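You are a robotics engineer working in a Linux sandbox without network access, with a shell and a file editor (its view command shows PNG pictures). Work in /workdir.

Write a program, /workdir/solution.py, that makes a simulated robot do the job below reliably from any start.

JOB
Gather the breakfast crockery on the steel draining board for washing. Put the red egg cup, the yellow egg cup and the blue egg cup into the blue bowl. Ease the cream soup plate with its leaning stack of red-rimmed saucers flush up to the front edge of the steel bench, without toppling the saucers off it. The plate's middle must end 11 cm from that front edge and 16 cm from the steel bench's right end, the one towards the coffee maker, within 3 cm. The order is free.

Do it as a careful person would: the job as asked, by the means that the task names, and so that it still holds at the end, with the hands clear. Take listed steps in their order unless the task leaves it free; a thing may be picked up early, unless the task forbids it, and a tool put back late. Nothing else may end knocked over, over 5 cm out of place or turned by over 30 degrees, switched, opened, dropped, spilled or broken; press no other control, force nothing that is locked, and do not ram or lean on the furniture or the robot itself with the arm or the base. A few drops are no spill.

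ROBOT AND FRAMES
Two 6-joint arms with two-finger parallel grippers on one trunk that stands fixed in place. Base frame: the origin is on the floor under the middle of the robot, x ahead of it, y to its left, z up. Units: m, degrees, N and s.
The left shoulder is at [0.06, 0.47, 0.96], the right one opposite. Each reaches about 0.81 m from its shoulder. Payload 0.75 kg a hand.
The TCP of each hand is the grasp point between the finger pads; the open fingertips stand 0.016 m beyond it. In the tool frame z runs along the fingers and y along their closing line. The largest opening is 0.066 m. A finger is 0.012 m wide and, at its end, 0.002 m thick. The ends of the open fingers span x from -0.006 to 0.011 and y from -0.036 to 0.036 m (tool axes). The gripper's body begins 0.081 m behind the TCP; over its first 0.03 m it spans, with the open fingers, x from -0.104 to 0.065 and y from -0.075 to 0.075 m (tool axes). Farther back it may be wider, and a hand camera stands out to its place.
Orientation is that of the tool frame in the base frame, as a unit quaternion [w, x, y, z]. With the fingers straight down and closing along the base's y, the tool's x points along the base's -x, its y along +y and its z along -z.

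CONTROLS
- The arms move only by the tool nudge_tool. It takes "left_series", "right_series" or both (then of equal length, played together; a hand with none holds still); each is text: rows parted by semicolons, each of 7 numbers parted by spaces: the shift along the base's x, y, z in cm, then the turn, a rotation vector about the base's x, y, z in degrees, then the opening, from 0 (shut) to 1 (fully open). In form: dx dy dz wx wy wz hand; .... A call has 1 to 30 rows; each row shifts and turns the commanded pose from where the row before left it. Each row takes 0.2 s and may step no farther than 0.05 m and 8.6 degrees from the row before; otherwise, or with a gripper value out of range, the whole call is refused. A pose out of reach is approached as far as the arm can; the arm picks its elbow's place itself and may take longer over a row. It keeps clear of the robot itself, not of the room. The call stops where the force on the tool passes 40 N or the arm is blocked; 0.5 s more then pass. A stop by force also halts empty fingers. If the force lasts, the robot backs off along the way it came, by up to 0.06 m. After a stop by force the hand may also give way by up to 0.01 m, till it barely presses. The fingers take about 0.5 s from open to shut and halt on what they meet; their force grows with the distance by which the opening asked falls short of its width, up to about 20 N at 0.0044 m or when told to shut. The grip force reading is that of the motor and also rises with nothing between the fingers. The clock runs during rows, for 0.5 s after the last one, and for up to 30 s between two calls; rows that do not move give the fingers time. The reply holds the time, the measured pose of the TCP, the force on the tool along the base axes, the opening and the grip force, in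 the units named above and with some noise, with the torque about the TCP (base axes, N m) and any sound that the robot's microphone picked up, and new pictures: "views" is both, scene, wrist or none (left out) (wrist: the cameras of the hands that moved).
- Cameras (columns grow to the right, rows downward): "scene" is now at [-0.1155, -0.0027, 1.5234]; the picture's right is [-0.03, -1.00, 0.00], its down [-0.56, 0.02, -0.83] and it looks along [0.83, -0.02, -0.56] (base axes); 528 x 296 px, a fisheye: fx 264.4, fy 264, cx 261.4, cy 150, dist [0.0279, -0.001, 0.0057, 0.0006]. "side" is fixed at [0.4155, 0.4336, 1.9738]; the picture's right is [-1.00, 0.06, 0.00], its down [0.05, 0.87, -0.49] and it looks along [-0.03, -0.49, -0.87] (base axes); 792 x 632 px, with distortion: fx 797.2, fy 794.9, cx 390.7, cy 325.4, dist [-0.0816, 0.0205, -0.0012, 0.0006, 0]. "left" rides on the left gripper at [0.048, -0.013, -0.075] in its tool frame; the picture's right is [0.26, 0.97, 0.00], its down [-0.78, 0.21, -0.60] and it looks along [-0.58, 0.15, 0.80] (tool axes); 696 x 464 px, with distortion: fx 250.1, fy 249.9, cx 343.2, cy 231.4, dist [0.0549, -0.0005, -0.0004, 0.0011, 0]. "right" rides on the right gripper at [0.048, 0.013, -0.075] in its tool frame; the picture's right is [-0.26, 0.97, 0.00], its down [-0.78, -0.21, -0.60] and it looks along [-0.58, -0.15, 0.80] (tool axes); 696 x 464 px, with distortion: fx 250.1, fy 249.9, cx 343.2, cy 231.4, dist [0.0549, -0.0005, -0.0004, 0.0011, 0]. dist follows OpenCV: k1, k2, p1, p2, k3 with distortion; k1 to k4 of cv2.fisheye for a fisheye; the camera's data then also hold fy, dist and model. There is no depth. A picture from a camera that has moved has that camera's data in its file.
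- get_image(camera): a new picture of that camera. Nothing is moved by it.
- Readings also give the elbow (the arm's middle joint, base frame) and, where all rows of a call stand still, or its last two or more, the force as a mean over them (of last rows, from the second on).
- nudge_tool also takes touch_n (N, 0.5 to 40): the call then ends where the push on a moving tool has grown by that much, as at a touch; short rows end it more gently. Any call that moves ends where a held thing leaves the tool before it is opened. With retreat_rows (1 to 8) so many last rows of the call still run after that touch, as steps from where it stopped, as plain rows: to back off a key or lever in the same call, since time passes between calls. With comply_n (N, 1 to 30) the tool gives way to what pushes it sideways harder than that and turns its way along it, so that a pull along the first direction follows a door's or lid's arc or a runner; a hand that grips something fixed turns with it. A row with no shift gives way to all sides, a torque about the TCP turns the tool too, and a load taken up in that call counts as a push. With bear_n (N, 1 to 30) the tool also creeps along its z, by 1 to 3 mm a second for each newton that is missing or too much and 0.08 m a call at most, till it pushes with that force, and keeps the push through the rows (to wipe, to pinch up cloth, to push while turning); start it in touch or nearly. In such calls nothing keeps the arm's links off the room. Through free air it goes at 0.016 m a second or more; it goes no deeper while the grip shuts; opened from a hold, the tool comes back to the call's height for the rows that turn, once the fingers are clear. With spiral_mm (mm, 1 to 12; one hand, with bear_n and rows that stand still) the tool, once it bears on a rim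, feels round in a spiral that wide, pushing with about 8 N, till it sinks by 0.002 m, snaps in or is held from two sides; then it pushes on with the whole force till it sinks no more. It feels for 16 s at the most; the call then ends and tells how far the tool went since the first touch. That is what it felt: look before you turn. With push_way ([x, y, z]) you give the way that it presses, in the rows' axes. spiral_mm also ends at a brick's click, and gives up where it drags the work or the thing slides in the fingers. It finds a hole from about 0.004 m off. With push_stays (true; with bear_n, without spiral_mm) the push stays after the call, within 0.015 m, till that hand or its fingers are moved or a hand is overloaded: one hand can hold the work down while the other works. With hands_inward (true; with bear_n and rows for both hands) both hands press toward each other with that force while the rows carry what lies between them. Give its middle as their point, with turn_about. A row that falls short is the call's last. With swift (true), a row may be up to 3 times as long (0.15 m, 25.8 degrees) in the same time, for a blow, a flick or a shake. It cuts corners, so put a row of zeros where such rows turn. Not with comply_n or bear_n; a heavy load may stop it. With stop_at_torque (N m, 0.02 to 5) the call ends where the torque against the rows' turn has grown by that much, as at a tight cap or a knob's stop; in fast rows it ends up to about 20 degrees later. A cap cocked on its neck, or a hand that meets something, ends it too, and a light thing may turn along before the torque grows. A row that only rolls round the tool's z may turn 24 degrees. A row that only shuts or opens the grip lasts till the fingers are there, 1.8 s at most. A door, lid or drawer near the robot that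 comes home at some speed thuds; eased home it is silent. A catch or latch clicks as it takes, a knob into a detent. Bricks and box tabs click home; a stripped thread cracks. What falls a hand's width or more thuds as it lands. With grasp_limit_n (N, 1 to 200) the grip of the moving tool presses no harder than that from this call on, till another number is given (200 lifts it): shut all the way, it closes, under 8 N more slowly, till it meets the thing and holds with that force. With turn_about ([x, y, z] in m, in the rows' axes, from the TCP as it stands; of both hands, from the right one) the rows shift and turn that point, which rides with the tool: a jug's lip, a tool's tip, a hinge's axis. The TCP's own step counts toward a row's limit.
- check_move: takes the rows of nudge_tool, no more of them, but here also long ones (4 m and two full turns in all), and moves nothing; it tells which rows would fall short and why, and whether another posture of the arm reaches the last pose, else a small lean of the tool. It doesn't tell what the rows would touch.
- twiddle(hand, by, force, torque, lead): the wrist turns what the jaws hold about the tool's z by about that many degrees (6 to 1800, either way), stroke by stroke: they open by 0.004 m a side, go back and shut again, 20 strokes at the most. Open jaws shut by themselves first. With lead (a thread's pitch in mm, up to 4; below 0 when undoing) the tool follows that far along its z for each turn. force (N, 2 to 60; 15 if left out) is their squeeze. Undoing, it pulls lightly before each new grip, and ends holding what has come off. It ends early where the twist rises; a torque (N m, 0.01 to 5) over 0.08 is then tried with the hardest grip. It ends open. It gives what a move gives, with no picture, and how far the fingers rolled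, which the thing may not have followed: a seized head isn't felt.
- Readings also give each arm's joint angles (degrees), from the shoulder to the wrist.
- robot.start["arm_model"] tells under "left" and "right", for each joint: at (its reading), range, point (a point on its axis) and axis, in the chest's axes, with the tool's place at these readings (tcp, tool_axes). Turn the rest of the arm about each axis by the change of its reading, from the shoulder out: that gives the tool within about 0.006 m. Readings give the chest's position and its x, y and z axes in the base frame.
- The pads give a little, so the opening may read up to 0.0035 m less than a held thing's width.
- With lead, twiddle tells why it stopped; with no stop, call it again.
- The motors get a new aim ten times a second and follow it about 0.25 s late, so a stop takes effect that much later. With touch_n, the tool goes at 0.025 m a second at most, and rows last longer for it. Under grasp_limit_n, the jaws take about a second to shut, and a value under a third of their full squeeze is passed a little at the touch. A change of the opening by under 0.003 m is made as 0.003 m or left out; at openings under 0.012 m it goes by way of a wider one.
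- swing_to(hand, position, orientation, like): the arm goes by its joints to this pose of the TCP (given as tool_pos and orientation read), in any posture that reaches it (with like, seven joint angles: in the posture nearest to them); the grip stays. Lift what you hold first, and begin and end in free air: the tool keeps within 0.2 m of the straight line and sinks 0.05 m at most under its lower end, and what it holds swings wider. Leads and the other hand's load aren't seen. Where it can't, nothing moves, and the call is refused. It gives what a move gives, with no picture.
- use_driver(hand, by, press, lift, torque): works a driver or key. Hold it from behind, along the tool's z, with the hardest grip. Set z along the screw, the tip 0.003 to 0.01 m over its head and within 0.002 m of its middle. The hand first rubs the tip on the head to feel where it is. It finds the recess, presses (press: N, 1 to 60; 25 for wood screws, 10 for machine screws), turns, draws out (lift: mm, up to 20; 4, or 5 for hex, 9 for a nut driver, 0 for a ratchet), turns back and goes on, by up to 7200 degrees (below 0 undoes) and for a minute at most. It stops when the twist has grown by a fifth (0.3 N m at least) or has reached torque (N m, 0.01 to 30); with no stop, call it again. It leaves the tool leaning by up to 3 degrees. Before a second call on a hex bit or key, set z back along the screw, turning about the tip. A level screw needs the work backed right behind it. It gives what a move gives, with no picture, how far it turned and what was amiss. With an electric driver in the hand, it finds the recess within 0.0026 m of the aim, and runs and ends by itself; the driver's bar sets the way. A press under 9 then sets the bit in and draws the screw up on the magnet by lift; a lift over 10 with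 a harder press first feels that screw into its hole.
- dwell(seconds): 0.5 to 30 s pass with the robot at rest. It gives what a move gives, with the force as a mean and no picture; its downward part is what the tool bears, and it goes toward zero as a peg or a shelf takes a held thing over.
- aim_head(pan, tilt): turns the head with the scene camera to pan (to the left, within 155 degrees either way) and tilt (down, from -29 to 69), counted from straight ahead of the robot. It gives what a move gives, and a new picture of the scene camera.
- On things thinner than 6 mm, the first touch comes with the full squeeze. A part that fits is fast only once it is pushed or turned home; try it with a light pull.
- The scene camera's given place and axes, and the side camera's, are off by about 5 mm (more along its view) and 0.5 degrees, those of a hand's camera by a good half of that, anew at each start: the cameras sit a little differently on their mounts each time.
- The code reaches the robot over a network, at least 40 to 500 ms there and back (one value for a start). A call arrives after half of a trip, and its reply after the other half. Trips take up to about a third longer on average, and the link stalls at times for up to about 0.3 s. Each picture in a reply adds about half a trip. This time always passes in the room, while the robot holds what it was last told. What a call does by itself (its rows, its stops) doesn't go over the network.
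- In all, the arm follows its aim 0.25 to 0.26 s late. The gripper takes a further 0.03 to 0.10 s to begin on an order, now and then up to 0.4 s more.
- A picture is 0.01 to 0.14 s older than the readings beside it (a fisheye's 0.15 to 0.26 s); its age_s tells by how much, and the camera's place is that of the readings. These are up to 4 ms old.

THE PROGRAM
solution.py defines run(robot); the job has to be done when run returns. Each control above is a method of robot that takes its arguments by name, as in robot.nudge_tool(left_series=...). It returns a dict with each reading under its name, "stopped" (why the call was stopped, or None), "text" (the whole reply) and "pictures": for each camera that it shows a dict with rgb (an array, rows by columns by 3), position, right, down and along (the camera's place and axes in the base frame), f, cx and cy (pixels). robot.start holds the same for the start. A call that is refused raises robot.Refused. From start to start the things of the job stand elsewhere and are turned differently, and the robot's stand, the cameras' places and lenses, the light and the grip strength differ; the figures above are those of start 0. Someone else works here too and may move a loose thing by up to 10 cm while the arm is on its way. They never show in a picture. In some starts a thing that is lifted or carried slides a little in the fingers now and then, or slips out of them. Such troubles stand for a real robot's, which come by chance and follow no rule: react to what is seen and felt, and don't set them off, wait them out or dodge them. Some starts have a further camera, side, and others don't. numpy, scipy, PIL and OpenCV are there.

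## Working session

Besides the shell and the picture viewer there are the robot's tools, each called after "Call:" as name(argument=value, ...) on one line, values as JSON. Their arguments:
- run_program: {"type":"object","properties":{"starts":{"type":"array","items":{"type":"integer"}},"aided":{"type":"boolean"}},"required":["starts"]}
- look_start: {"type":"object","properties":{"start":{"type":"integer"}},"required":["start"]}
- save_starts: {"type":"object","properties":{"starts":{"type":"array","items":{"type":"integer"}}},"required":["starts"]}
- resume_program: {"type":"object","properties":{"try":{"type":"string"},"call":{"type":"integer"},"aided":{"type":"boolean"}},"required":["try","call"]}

Start 0 reads:
time: 0.0
left_tool_pos: [0.3003, 0.4697, 1.1583]
left_orientation: [-0.003, -0.001, 1.0, 0.0]
left_contact_force: [0.8, -1.0, -0.5]
left_wrist_torque: [0.0, -0.01, 0.04]
left_grip_width: 0.066
left_gripper_force: 0.1
left_joint angles: [0.1, -19.3, 0.0, 90.8, 0.0, 108.9, 0.1]
left_elbow: [0.0171, 0.47, 1.2629]
right_tool_pos: [0.2596, -0.1303, 1.1501]
right_orientation: [-0.004, -0.001, 1.0, -0.003]
right_contact_force: [0.3, -0.1, 0.5]
right_wrist_torque: [0.01, 0.05, -0.05]
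right_grip_width: 0.066
right_gripper_force: 0.0
right_joint angles: [59.5, 11.0, 0.0, 58.2, 0.2, 111.4, 59.4]
right_elbow: [0.1192, -0.3711, 1.2429]
chest position: [0.0001, -0.0001, 0.96]
chest axes: [[1.0, 0.0, 0.0], [0.0, 1.0, 0.0], [0.0, 0.0, 1.0]]
head pan, tilt: [-1.7, 34.0]
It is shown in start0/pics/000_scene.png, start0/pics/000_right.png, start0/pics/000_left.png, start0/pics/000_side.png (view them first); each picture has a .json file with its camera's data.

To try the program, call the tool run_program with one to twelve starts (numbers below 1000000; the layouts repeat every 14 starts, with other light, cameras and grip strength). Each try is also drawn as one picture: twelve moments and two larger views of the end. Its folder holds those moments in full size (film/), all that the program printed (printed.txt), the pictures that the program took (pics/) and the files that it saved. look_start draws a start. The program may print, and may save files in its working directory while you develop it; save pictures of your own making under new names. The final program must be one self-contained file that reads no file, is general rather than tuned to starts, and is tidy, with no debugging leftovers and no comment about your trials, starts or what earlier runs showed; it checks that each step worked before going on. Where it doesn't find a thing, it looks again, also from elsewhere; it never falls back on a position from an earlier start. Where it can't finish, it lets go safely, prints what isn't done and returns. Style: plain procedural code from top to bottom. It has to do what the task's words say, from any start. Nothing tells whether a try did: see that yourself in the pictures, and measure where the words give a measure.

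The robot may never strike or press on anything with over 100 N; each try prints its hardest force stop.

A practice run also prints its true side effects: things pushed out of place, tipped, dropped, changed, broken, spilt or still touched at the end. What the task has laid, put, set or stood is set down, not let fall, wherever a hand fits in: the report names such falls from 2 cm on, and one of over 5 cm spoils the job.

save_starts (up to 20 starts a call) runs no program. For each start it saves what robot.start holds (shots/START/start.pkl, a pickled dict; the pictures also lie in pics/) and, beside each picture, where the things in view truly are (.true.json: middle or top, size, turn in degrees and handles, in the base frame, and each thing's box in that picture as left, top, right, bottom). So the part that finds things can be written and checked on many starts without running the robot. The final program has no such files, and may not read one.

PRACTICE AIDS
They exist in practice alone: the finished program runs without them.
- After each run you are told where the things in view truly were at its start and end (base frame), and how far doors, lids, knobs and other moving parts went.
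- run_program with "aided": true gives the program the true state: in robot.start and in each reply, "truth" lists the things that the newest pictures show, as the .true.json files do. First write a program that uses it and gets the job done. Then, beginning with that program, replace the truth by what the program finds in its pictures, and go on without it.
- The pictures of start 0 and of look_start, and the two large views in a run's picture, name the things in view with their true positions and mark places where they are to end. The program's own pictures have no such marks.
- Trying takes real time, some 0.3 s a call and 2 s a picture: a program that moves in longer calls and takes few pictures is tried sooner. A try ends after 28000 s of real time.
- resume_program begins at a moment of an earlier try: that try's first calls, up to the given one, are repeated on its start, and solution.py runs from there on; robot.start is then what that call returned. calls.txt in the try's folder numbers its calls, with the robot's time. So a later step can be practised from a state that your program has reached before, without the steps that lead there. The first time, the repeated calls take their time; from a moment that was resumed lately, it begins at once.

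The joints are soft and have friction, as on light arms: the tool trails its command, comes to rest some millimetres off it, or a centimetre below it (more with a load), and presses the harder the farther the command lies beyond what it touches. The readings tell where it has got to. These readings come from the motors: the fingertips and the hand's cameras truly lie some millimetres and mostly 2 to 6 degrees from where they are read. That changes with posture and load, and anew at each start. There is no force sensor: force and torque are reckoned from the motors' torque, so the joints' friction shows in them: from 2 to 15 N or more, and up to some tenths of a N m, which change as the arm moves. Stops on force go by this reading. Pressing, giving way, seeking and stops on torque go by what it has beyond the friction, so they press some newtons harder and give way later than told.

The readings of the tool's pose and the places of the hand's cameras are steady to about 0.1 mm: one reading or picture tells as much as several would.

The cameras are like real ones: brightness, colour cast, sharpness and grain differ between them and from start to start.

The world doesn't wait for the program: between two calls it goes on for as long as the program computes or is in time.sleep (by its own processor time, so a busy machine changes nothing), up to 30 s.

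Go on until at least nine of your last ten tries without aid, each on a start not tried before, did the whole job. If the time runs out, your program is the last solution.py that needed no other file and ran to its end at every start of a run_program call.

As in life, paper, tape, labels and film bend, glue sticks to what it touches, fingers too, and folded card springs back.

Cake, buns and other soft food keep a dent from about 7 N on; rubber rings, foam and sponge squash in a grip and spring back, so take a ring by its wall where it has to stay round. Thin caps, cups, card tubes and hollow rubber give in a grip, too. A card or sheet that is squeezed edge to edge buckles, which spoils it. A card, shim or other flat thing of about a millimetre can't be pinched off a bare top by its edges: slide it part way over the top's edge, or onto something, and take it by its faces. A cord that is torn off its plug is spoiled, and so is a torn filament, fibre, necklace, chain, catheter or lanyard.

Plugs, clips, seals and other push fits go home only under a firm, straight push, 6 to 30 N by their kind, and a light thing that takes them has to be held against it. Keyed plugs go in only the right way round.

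```bash
cd /workdir; ls -laR . | head -50; cat start0/pics/*.json; nproc; free -g; python3 -c "import cv2, scipy, numpy; print(cv2.__version__, scipy.__version__, numpy.__version__)"; pip list 2>/dev/null
```

```text
.:
total 16
drwxr-xr-x  4 agent agent 4096 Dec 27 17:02 .
drwxr-xr-x 22 root  root  4096 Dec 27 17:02 ..
drwxr-xr-x  2 agent agent 4096 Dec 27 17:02 pics
drwxr-xr-x  3 agent agent 4096 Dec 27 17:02 start0

./pics:
total 8
drwxr-xr-x 2 agent agent 4096 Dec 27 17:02 .
drwxr-xr-x 4 agent agent 4096 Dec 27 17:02 ..

./start0:
total 12
drwxr-xr-x 3 agent agent 4096 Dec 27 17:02 .
drwxr-xr-x 4 agent agent 4096 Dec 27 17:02 ..
drwxr-xr-x 2 agent agent 4096 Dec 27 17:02 pics

./start0/pics:
total 1692
drwxr-xr-x 2 agent agent   4096 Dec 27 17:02 .
drwxr-xr-x 3 agent agent   4096 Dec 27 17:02 ..
-rw-r--r-- 1 agent agent    276 Jan  1  1970 000_left.json
-rw-r--r-- 1 agent agent 383568 Jan  1  1970 000_left.png
-rw-r--r-- 1 agent agent    277 Jan  1  1970 000_right.json
-rw-r--r-- 1 agent agent 395709 Jan  1  1970 000_right.png
-rw-r--r-- 1 agent agent    274 Jan  1  1970 000_scene.json
-rw-r--r-- 1 agent agent 223695 Jan  1  1970 000_scene.png
-rw-r--r-- 1 agent agent    277 Jan  1  1970 000_side.json
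-rw-r--r-- 1 agent agent 697658 Jan  1  1970 000_side.png
{"position": [0.2526, 0.4568, 1.2309], "right": [-0.2572, 0.9664, 0.0024], "down": [0.7802, 0.2062, 0.5905], "along": [0.5702, 0.1537, -0.807], "f": 250.1, "cx": 343.2, "cy": 231.4, "fy": 249.9, "dist": [0.0549, -0.0005, -0.0004, 0.0011, 0], "model": "radial", "age_s": 0.096}{"position": [0.2096, -0.1173, 1.2251], "right": [0.2547, 0.967, -0.0082], "down": [0.7807, -0.2005, 0.5918], "along": [0.5707, -0.1571, -0.806], "f": 250.1, "cx": 343.2, "cy": 231.4, "fy": 249.9, "dist": [0.0549, -0.0005, -0.0004, 0.0011, 0], "model": "radial", "age_s": 0.09}{"position": [-0.1155, -0.0027, 1.5234], "right": [-0.0298, -0.9996, 0.0], "down": [-0.5588, 0.0166, -0.8291], "along": [0.8288, -0.0247, -0.559], "f": 264.4, "cx": 261.4, "cy": 150.0, "fy": 264.0, "dist": [0.0279, -0.001, 0.0057, 0.0006], "model": "fisheye", "age_s": 0.21}{"position": [0.4155, 0.4336, 1.9738], "right": [-0.9984, 0.0573, 0.0], "down": [0.0501, 0.8723, -0.4864], "along": [-0.0279, -0.4856, -0.8737], "f": 797.2, "cx": 390.7, "cy": 325.4, "fy": 794.9, "dist": [-0.0816, 0.0205, -0.0012, 0.0006, 0], "model": "radial", "age_s": 0.095}2
               total        used        free      shared  buff/cache   available
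Mem:               3           0           3           0           0           3
Swap:              0           0           0
4.12.0 1.16.1 2.3.5
```

View /workdir/start0/pics/000_scene.png

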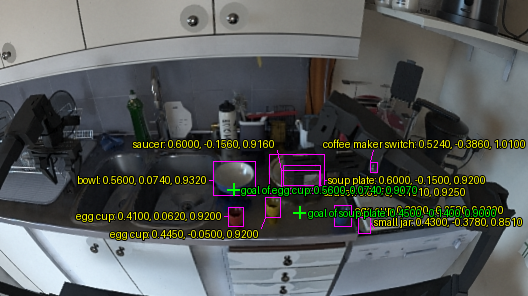

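View /workdir/start0/pics/000_right.png

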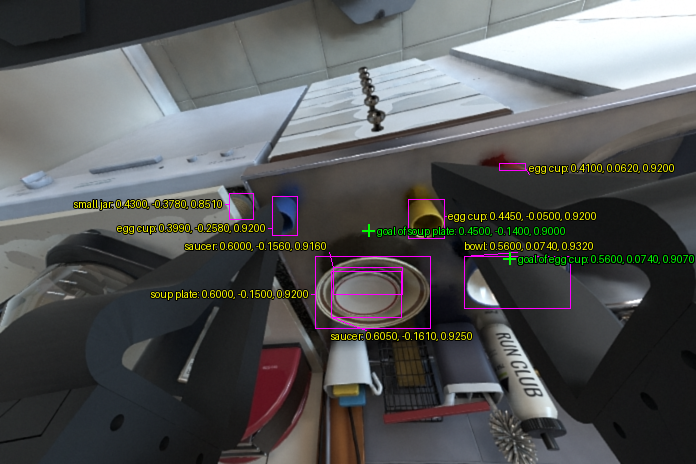

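View /workdir/start0/pics/000_left.png

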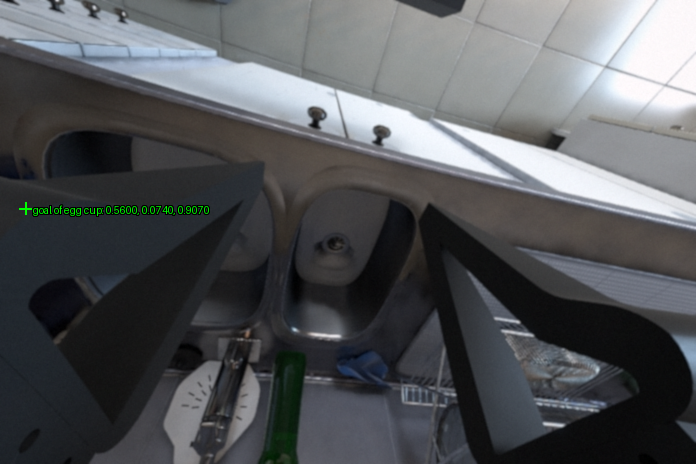

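View /workdir/start0/pics/000_side.png

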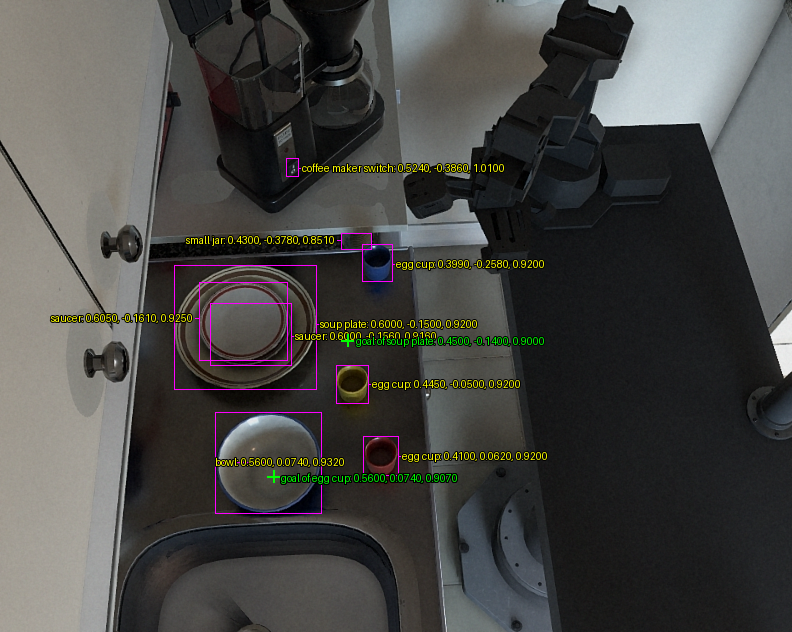

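Call:
save_starts(starts=[0,1,2,3,4,5,6,7,8,9,10,11,12,13,14,15,16,17,18,19])

```text
shots/0: start.pkl, pics/000_scene.true.json, pics/000_right.true.json, pics/000_left.true.json, pics/000_side.true.json
shots/1: start.pkl, pics/000_scene.true.json, pics/000_right.true.json, pics/000_left.true.json, pics/000_side.true.json
shots/2: start.pkl, pics/000_scene.true.json, pics/000_right.true.json, pics/000_left.true.json, pics/000_side.true.json
shots/3: start.pkl, pics/000_scene.true.json, pics/000_right.true.json, pics/000_left.true.json, pics/000_side.true.json
shots/4: start.pkl, pics/000_scene.true.json, pics/000_right.true.json, pics/000_left.true.json, pics/000_side.true.json
shots/5: start.pkl, pics/000_scene.true.json, pics/000_right.true.json, pics/000_left.true.json, pics/000_side.true.json
shots/6: start.pkl, pics/000_scene.true.json, pics/000_right.true.json, pics/000_left.true.json, pics/000_side.true.json
shots/7: start.pkl, pics/000_scene.true.json, pics/000_right.true.json, pics/000_left.true.json, pics/000_side.true.json
shots/8: start.pkl, pics/000_scene.true.json, pics/000_right.true.json, pics/000_left.true.json, pics/000_side.true.json
shots/9: start.pkl, pics/000_scene.true.json, pics/000_right.true.json, pics/000_left.true.json, pics/000_side.true.json
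shots/10: start.pkl, pics/000_scene.true.json, pics/000_right.true.json, pics/000_left.true.json, pics/000_side.true.json
shots/11: start.pkl, pics/000_scene.true.json, pics/000_right.true.json, pics/000_left.true.json, pics/000_side.true.json
shots/12: start.pkl, pics/000_scene.true.json, pics/000_right.true.json, pics/000_left.true.json, pics/000_side.true.json
shots/13: start.pkl, pics/000_scene.true.json, pics/000_right.true.json, pics/000_left.true.json, pics/000_side.true.json
shots/14: start.pkl, pics/000_scene.true.json, pics/000_right.true.json, pics/000_left.true.json, pics/000_side.true.json
shots/15: start.pkl, pics/000_scene.true.json, pics/000_right.true.json, pics/000_left.true.json, pics/000_side.true.json
shots/16: start.pkl, pics/000_scene.true.json, pics/000_right.true.json, pics/000_left.true.json, pics/000_side.true.json
shots/17: start.pkl, pics/000_scene.true.json, pics/000_right.true.json, pics/000_left.true.json, pics/000_side.true.json
shots/18: start.pkl, pics/000_scene.true.json, pics/000_right.true.json, pics/000_left.true.json, pics/000_side.true.json
shots/19: start.pkl, pics/000_scene.true.json, pics/000_right.true.json, pics/000_left.true.json, pics/000_side.true.json
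```

```bash
cd /workdir; ls shots/0 shots/0/pics; cat shots/0/pics/000_scene.true.json; echo; cat shots/0/pics/000_side.true.json; echo; python3 -c "
import pickle
s=pickle.load(open('shots/0/start.pkl','rb'))
for k,v in s.items():
    if k=='pictures':
        for c,p in v.items(): print(c,{a:(b if a!='rgb' else b.shape) for a,b in p.items()})
    else: print(k,':',v)
"
```

```text
shots/0:
pics
start.pkl

shots/0/pics:
000_left.json
000_left.png
000_left.true.json
000_right.json
000_right.png
000_right.true.json
000_scene.json
000_scene.png
000_scene.true.json
000_side.json
000_side.png
000_side.true.json
{"time_s": 0.0, "things": [{"name": "egg cup", "centre": [0.399, -0.258, 0.92], "size": [0.046, 0.046, 0.04], "yaw": -163.0, "tilt": 0, "foot_top_z": [0.9, 0.94], "box": [334, 205, 351, 226]}, {"name": "bowl", "centre": [0.56, 0.074, 0.932], "size": [0.14, 0.133, 0.063], "yaw": 163.0, "tilt": 0, "foot_top_z": [0.9, 0.963], "box": [213, 161, 255, 195]}, {"name": "egg cup", "centre": [0.41, 0.062, 0.92], "size": [0.046, 0.046, 0.04], "yaw": 26.0, "tilt": 0, "foot_top_z": [0.9, 0.94], "box": [228, 207, 243, 226]}, {"name": "egg cup", "centre": [0.445, -0.05, 0.92], "size": [0.046, 0.046, 0.04], "yaw": -105.0, "tilt": 0, "foot_top_z": [0.9, 0.94], "box": [265, 197, 280, 217]}, {"name": "soup plate", "centre": [0.6, -0.15, 0.92], "size": [0.194, 0.194, 0.04], "yaw": -90.0, "tilt": 0, "foot_top_z": [0.9, 0.94], "box": [269, 154, 324, 193]}, {"name": "steel draining board", "top": [0.55, -0.08, 0.9], "size": [0.36, 0.34], "yaw": -90.0}, {"name": "coffee maker switch", "centre": [0.524, -0.386, 1.01], "moves": "turns", "axis": [0.72, 0.69, 0.0], "pivot": [0.524, -0.386, 1.01], "now": -0.0, "shut_open": [0.0, 24.0], "box": [370, 162, 377, 172]}, {"name": "saucer", "centre":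 [0.605, -0.161, 0.925], "size": [0.122, 0.122, 0.015], "yaw": -90.0, "tilt": 2, "foot_top_z": [0.914, 0.935], "box": [283, 165, 320, 185]}, {"name": "saucer", "centre": [0.6, -0.156, 0.916], "size": [0.122, 0.122, 0.015], "yaw": -90.0, "tilt": 0, "foot_top_z": [0.909, 0.924], "box": [281, 170, 319, 188]}, {"name": "small jar", "centre": [0.43, -0.378, 0.851], "size": [0.052, 0.052, 0.078], "yaw": -90.0, "tilt": 0, "foot_top_z": [0.812, 0.89], "box": [358, 217, 370, 233]}]}
{"time_s": 0.0, "things": [{"name": "egg cup", "centre": [0.399, -0.258, 0.92], "size": [0.046, 0.046, 0.04], "yaw": -163.0, "tilt": 0, "foot_top_z": [0.9, 0.94], "box": [362, 244, 392, 281]}, {"name": "bowl", "centre": [0.56, 0.074, 0.932], "size": [0.14, 0.133, 0.063], "yaw": 163.0, "tilt": 0, "foot_top_z": [0.9, 0.963], "box": [215, 412, 321, 513]}, {"name": "egg cup", "centre": [0.41, 0.062, 0.92], "size": [0.046, 0.046, 0.04], "yaw": 26.0, "tilt": 0, "foot_top_z": [0.9, 0.94], "box": [363, 436, 398, 475]}, {"name": "egg cup", "centre": [0.445, -0.05, 0.92], "size": [0.046, 0.046, 0.04], "yaw": -105.0, "tilt": 0, "foot_top_z": [0.9, 0.94], "box": [336, 365, 368, 403]}, {"name": "soup plate", "centre": [0.6, -0.15, 0.92], "size": [0.194, 0.194, 0.04], "yaw": -90.0, "tilt": 0, "foot_top_z": [0.9, 0.94], "box": [174, 265, 316, 389]}, {"name": "steel draining board", "top": [0.55, -0.08, 0.9], "size": [0.36, 0.34], "yaw": -90.0}, {"name": "coffee maker switch", "centre": [0.524, -0.386, 1.01], "moves": "turns", "axis": [0.72, 0.69, 0.0], "pivot": [0.524, -0.386, 1.01], "now": -0.0, "shut_open": [0.0, 24.0], "box": [286, 158, 298, 176]}, {"name": "saucer", "centre": [0.605, -0.161, 0.925], "size": [0.122, 0.122, 0.015], "yaw": -90.0, "tilt": 2, "foot_top_z": [0.914, 0.935], "box": [199, 282, 287, 360]},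 {"name": "saucer", "centre": [0.6, -0.156, 0.916], "size": [0.122, 0.122, 0.015], "yaw": -90.0, "tilt": 0, "foot_top_z": [0.909, 0.924], "box": [210, 303, 291, 365]}, {"name": "small jar", "centre": [0.43, -0.378, 0.851], "size": [0.052, 0.052, 0.078], "yaw": -90.0, "tilt": 0, "foot_top_z": [0.812, 0.89], "box": [341, 233, 371, 249]}]}
stopped : None
text : time: 0.0
left_tool_pos: [0.3003, 0.4697, 1.1583]
left_orientation: [-0.003, -0.001, 1.0, 0.0]
left_contact_force: [0.8, -1.0, -0.5]
left_wrist_torque: [0.0, -0.01, 0.04]
left_grip_width: 0.066
left_gripper_force: 0.1
left_joint angles: [0.1, -19.3, 0.0, 90.8, 0.0, 108.9, 0.1]
left_elbow: [0.0171, 0.47, 1.2629]
right_tool_pos: [0.2596, -0.1303, 1.1501]
right_orientation: [-0.004, -0.001, 1.0, -0.003]
right_contact_force: [0.3, -0.1, 0.5]
right_wrist_torque: [0.01, 0.05, -0.05]
right_grip_width: 0.066
right_gripper_force: 0.0
right_joint angles: [59.5, 11.0, 0.0, 58.2, 0.2, 111.4, 59.4]
right_elbow: [0.1192, -0.3711, 1.2429]
chest position: [0.0001, -0.0001, 0.96]
chest axes: [[1.0, 0.0, 0.0], [0.0, 1.0, 0.0], [0.0, 0.0, 1.0]]
head pan, tilt: [-1.7, 34.0]
time : 0.0
left_tool_pos : [0.3003, 0.4697, 1.1583]
left_orientation : [-0.003, -0.001, 1.0, 0.0]
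left_contact_force : [0.8, -1.0, -0.5]
left_wrist_torque : [0.0, -0.01, 0.04]
left_grip_width : 0.066
left_gripper_force : 0.1
left_joint angles : [0.1, -19.3, 0.0, 90.8, 0.0, 108.9, 0.1]
left_elbow : [0.0171, 0.47, 1.2629]
right_tool_pos : [0.2596, -0.1303, 1.1501]
right_orientation : [-0.004, -0.001, 1.0, -0.003]
right_contact_force : [0.3, -0.1, 0.5]
right_wrist_torque : [0.01, 0.05, -0.05]
right_grip_width : 0.066
right_gripper_force : 0.0
right_joint angles : [59.5, 11.0, 0.0, 58.2, 0.2, 111.4, 59.4]
right_elbow : [0.1192, -0.3711, 1.2429]
chest position : [0.0001, -0.0001, 0.96]
chest axes : [[1.0, 0.0, 0.0], [0.0, 1.0, 0.0], [0.0, 0.0, 1.0]]
head pan, tilt : [-1.7, 34.0]
scene {'position': array([-0.1155, -0.0027,  1.5234]), 'right': array([-0.0298, -0.9996,  0.    ]), 'down': array([-0.5588,  0.0166, -0.8291]), 'along': array([ 0.8288, -0.0247, -0.559 ]), 'f': 264.4, 'cx': 261.4, 'cy': 150.0, 'fy': 264.0, 'dist': array([ 0.0279, -0.001 ,  0.0057,  0.0006]), 'model': 'fisheye', 'age_s': 0.21, 'rgb': (296, 528, 3)}
right {'position': array([ 0.2096, -0.1173,  1.2251]), 'right': array([ 0.2547,  0.967 , -0.0082]), 'down': array([ 0.7807, -0.2005,  0.5918]), 'along': array([ 0.5707, -0.1571, -0.806 ]), 'f': 250.1, 'cx': 343.2, 'cy': 231.4, 'fy': 249.9, 'dist': array([ 0.0549, -0.0005, -0.0004,  0.0011,  0.    ]), 'model': 'radial', 'age_s': 0.09, 'rgb': (464, 696, 3)}
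left {'position': array([0.2526, 0.4568, 1.2309]), 'right': array([-0.2572,  0.9664,  0.0024]), 'down': array([0.7802, 0.2062, 0.5905]), 'along': array([ 0.5702,  0.1537, -0.807 ]), 'f': 250.1, 'cx': 343.2, 'cy': 231.4, 'fy': 249.9, 'dist': array([ 0.0549, -0.0005, -0.0004,  0.0011,  0.    ]), 'model': 'radial', 'age_s': 0.096, 'rgb': (464, 696, 3)}
side {'position': array([0.4155, 0.4336, 1.9738]), 'right': array([-0.9984,  0.0573,  0.    ]), 'down': array([ 0.0501,  0.8723, -0.4864]), 'along': array([-0.0279, -0.4856, -0.8737]), 'f': 797.2, 'cx': 390.7, 'cy': 325.4, 'fy': 794.9, 'dist': array([-0.0816,  0.0205, -0.0012,  0.0006,  0.    ]), 'model': 'radial', 'age_s': 0.095, 'rgb': (632, 792, 3)}
arm_model : {'left': {'at': [0.08, -19.27, 0.0, 90.82, -0.02, 108.91, 0.11], 'range': [[-175.0, 175.0], [-104.0, 70.0], [0.0, 0.0], [2.0, 178.0], [-175.0, 175.0], [-105.0, 126.0], [-175.0, 175.0]], 'point': [[0.06, 0.47, -0.0481], [0.06, 0.47, 0.0], [0.06, 0.47, 0.0], [0.0172, 0.4701, 0.3028], [0.2069, 0.4698, 0.3661], [0.3018, 0.4697, 0.3978], [0.301, 0.4697, 0.293]], 'axis': [[0.0, 0.0, -1.0], [0.0013, 1.0, 0.0], [0.0, 0.0, 0.0], [0.0013, 1.0, 0.0], [-0.9486, 0.0013, -0.3164], [0.0012, 1.0, 0.0003], [0.008, -0.0003, 1.0]], 'slides': [False, False, False, False, False, False, False], 'tcp': [0.3003, 0.4697, 0.198], 'tool_axes': [[-1.0, -0.0015, 0.0072], [-0.0015, 1.0, 0.0003], [-0.0072, 0.0003, -1.0]]}, 'right': {'at': [59.49, 10.96, 0.0, 58.2, 0.21, 111.36, 59.43], 'range': [[-175.0, 175.0], [-104.0, 70.0], [0.0, 0.0], [2.0, 178.0], [-175.0, 175.0], [-105.0, 126.0], [-175.0, 175.0]], 'point': [[0.06, -0.47, -0.048], [0.06, -0.47, 0.0], [0.06, -0.47, 0.0], [0.1186, -0.3705, 0.2832], [0.2135, -0.2095, 0.3544], [0.261, -0.129, 0.3899], [0.2602, -0.1296, 0.2852]], 'axis': [[0.0,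 0.0, 1.0], [-0.8615, 0.5078, 0.0], [0.0, 0.0, 0.0], [-0.8615, 0.5078, 0.0], [0.4745, 0.8051, 0.3558], [-0.8622, 0.5066, 0.0035], [-0.0076, -0.0061, -1.0]], 'slides': [False, False, False, False, False, False, False], 'tcp': [0.2596, -0.1302, 0.1902], 'tool_axes': [[-1.0, -0.0014, 0.0068], [-0.0015, 1.0, -0.0061], [-0.0068, -0.0061, -1.0]]}}
```

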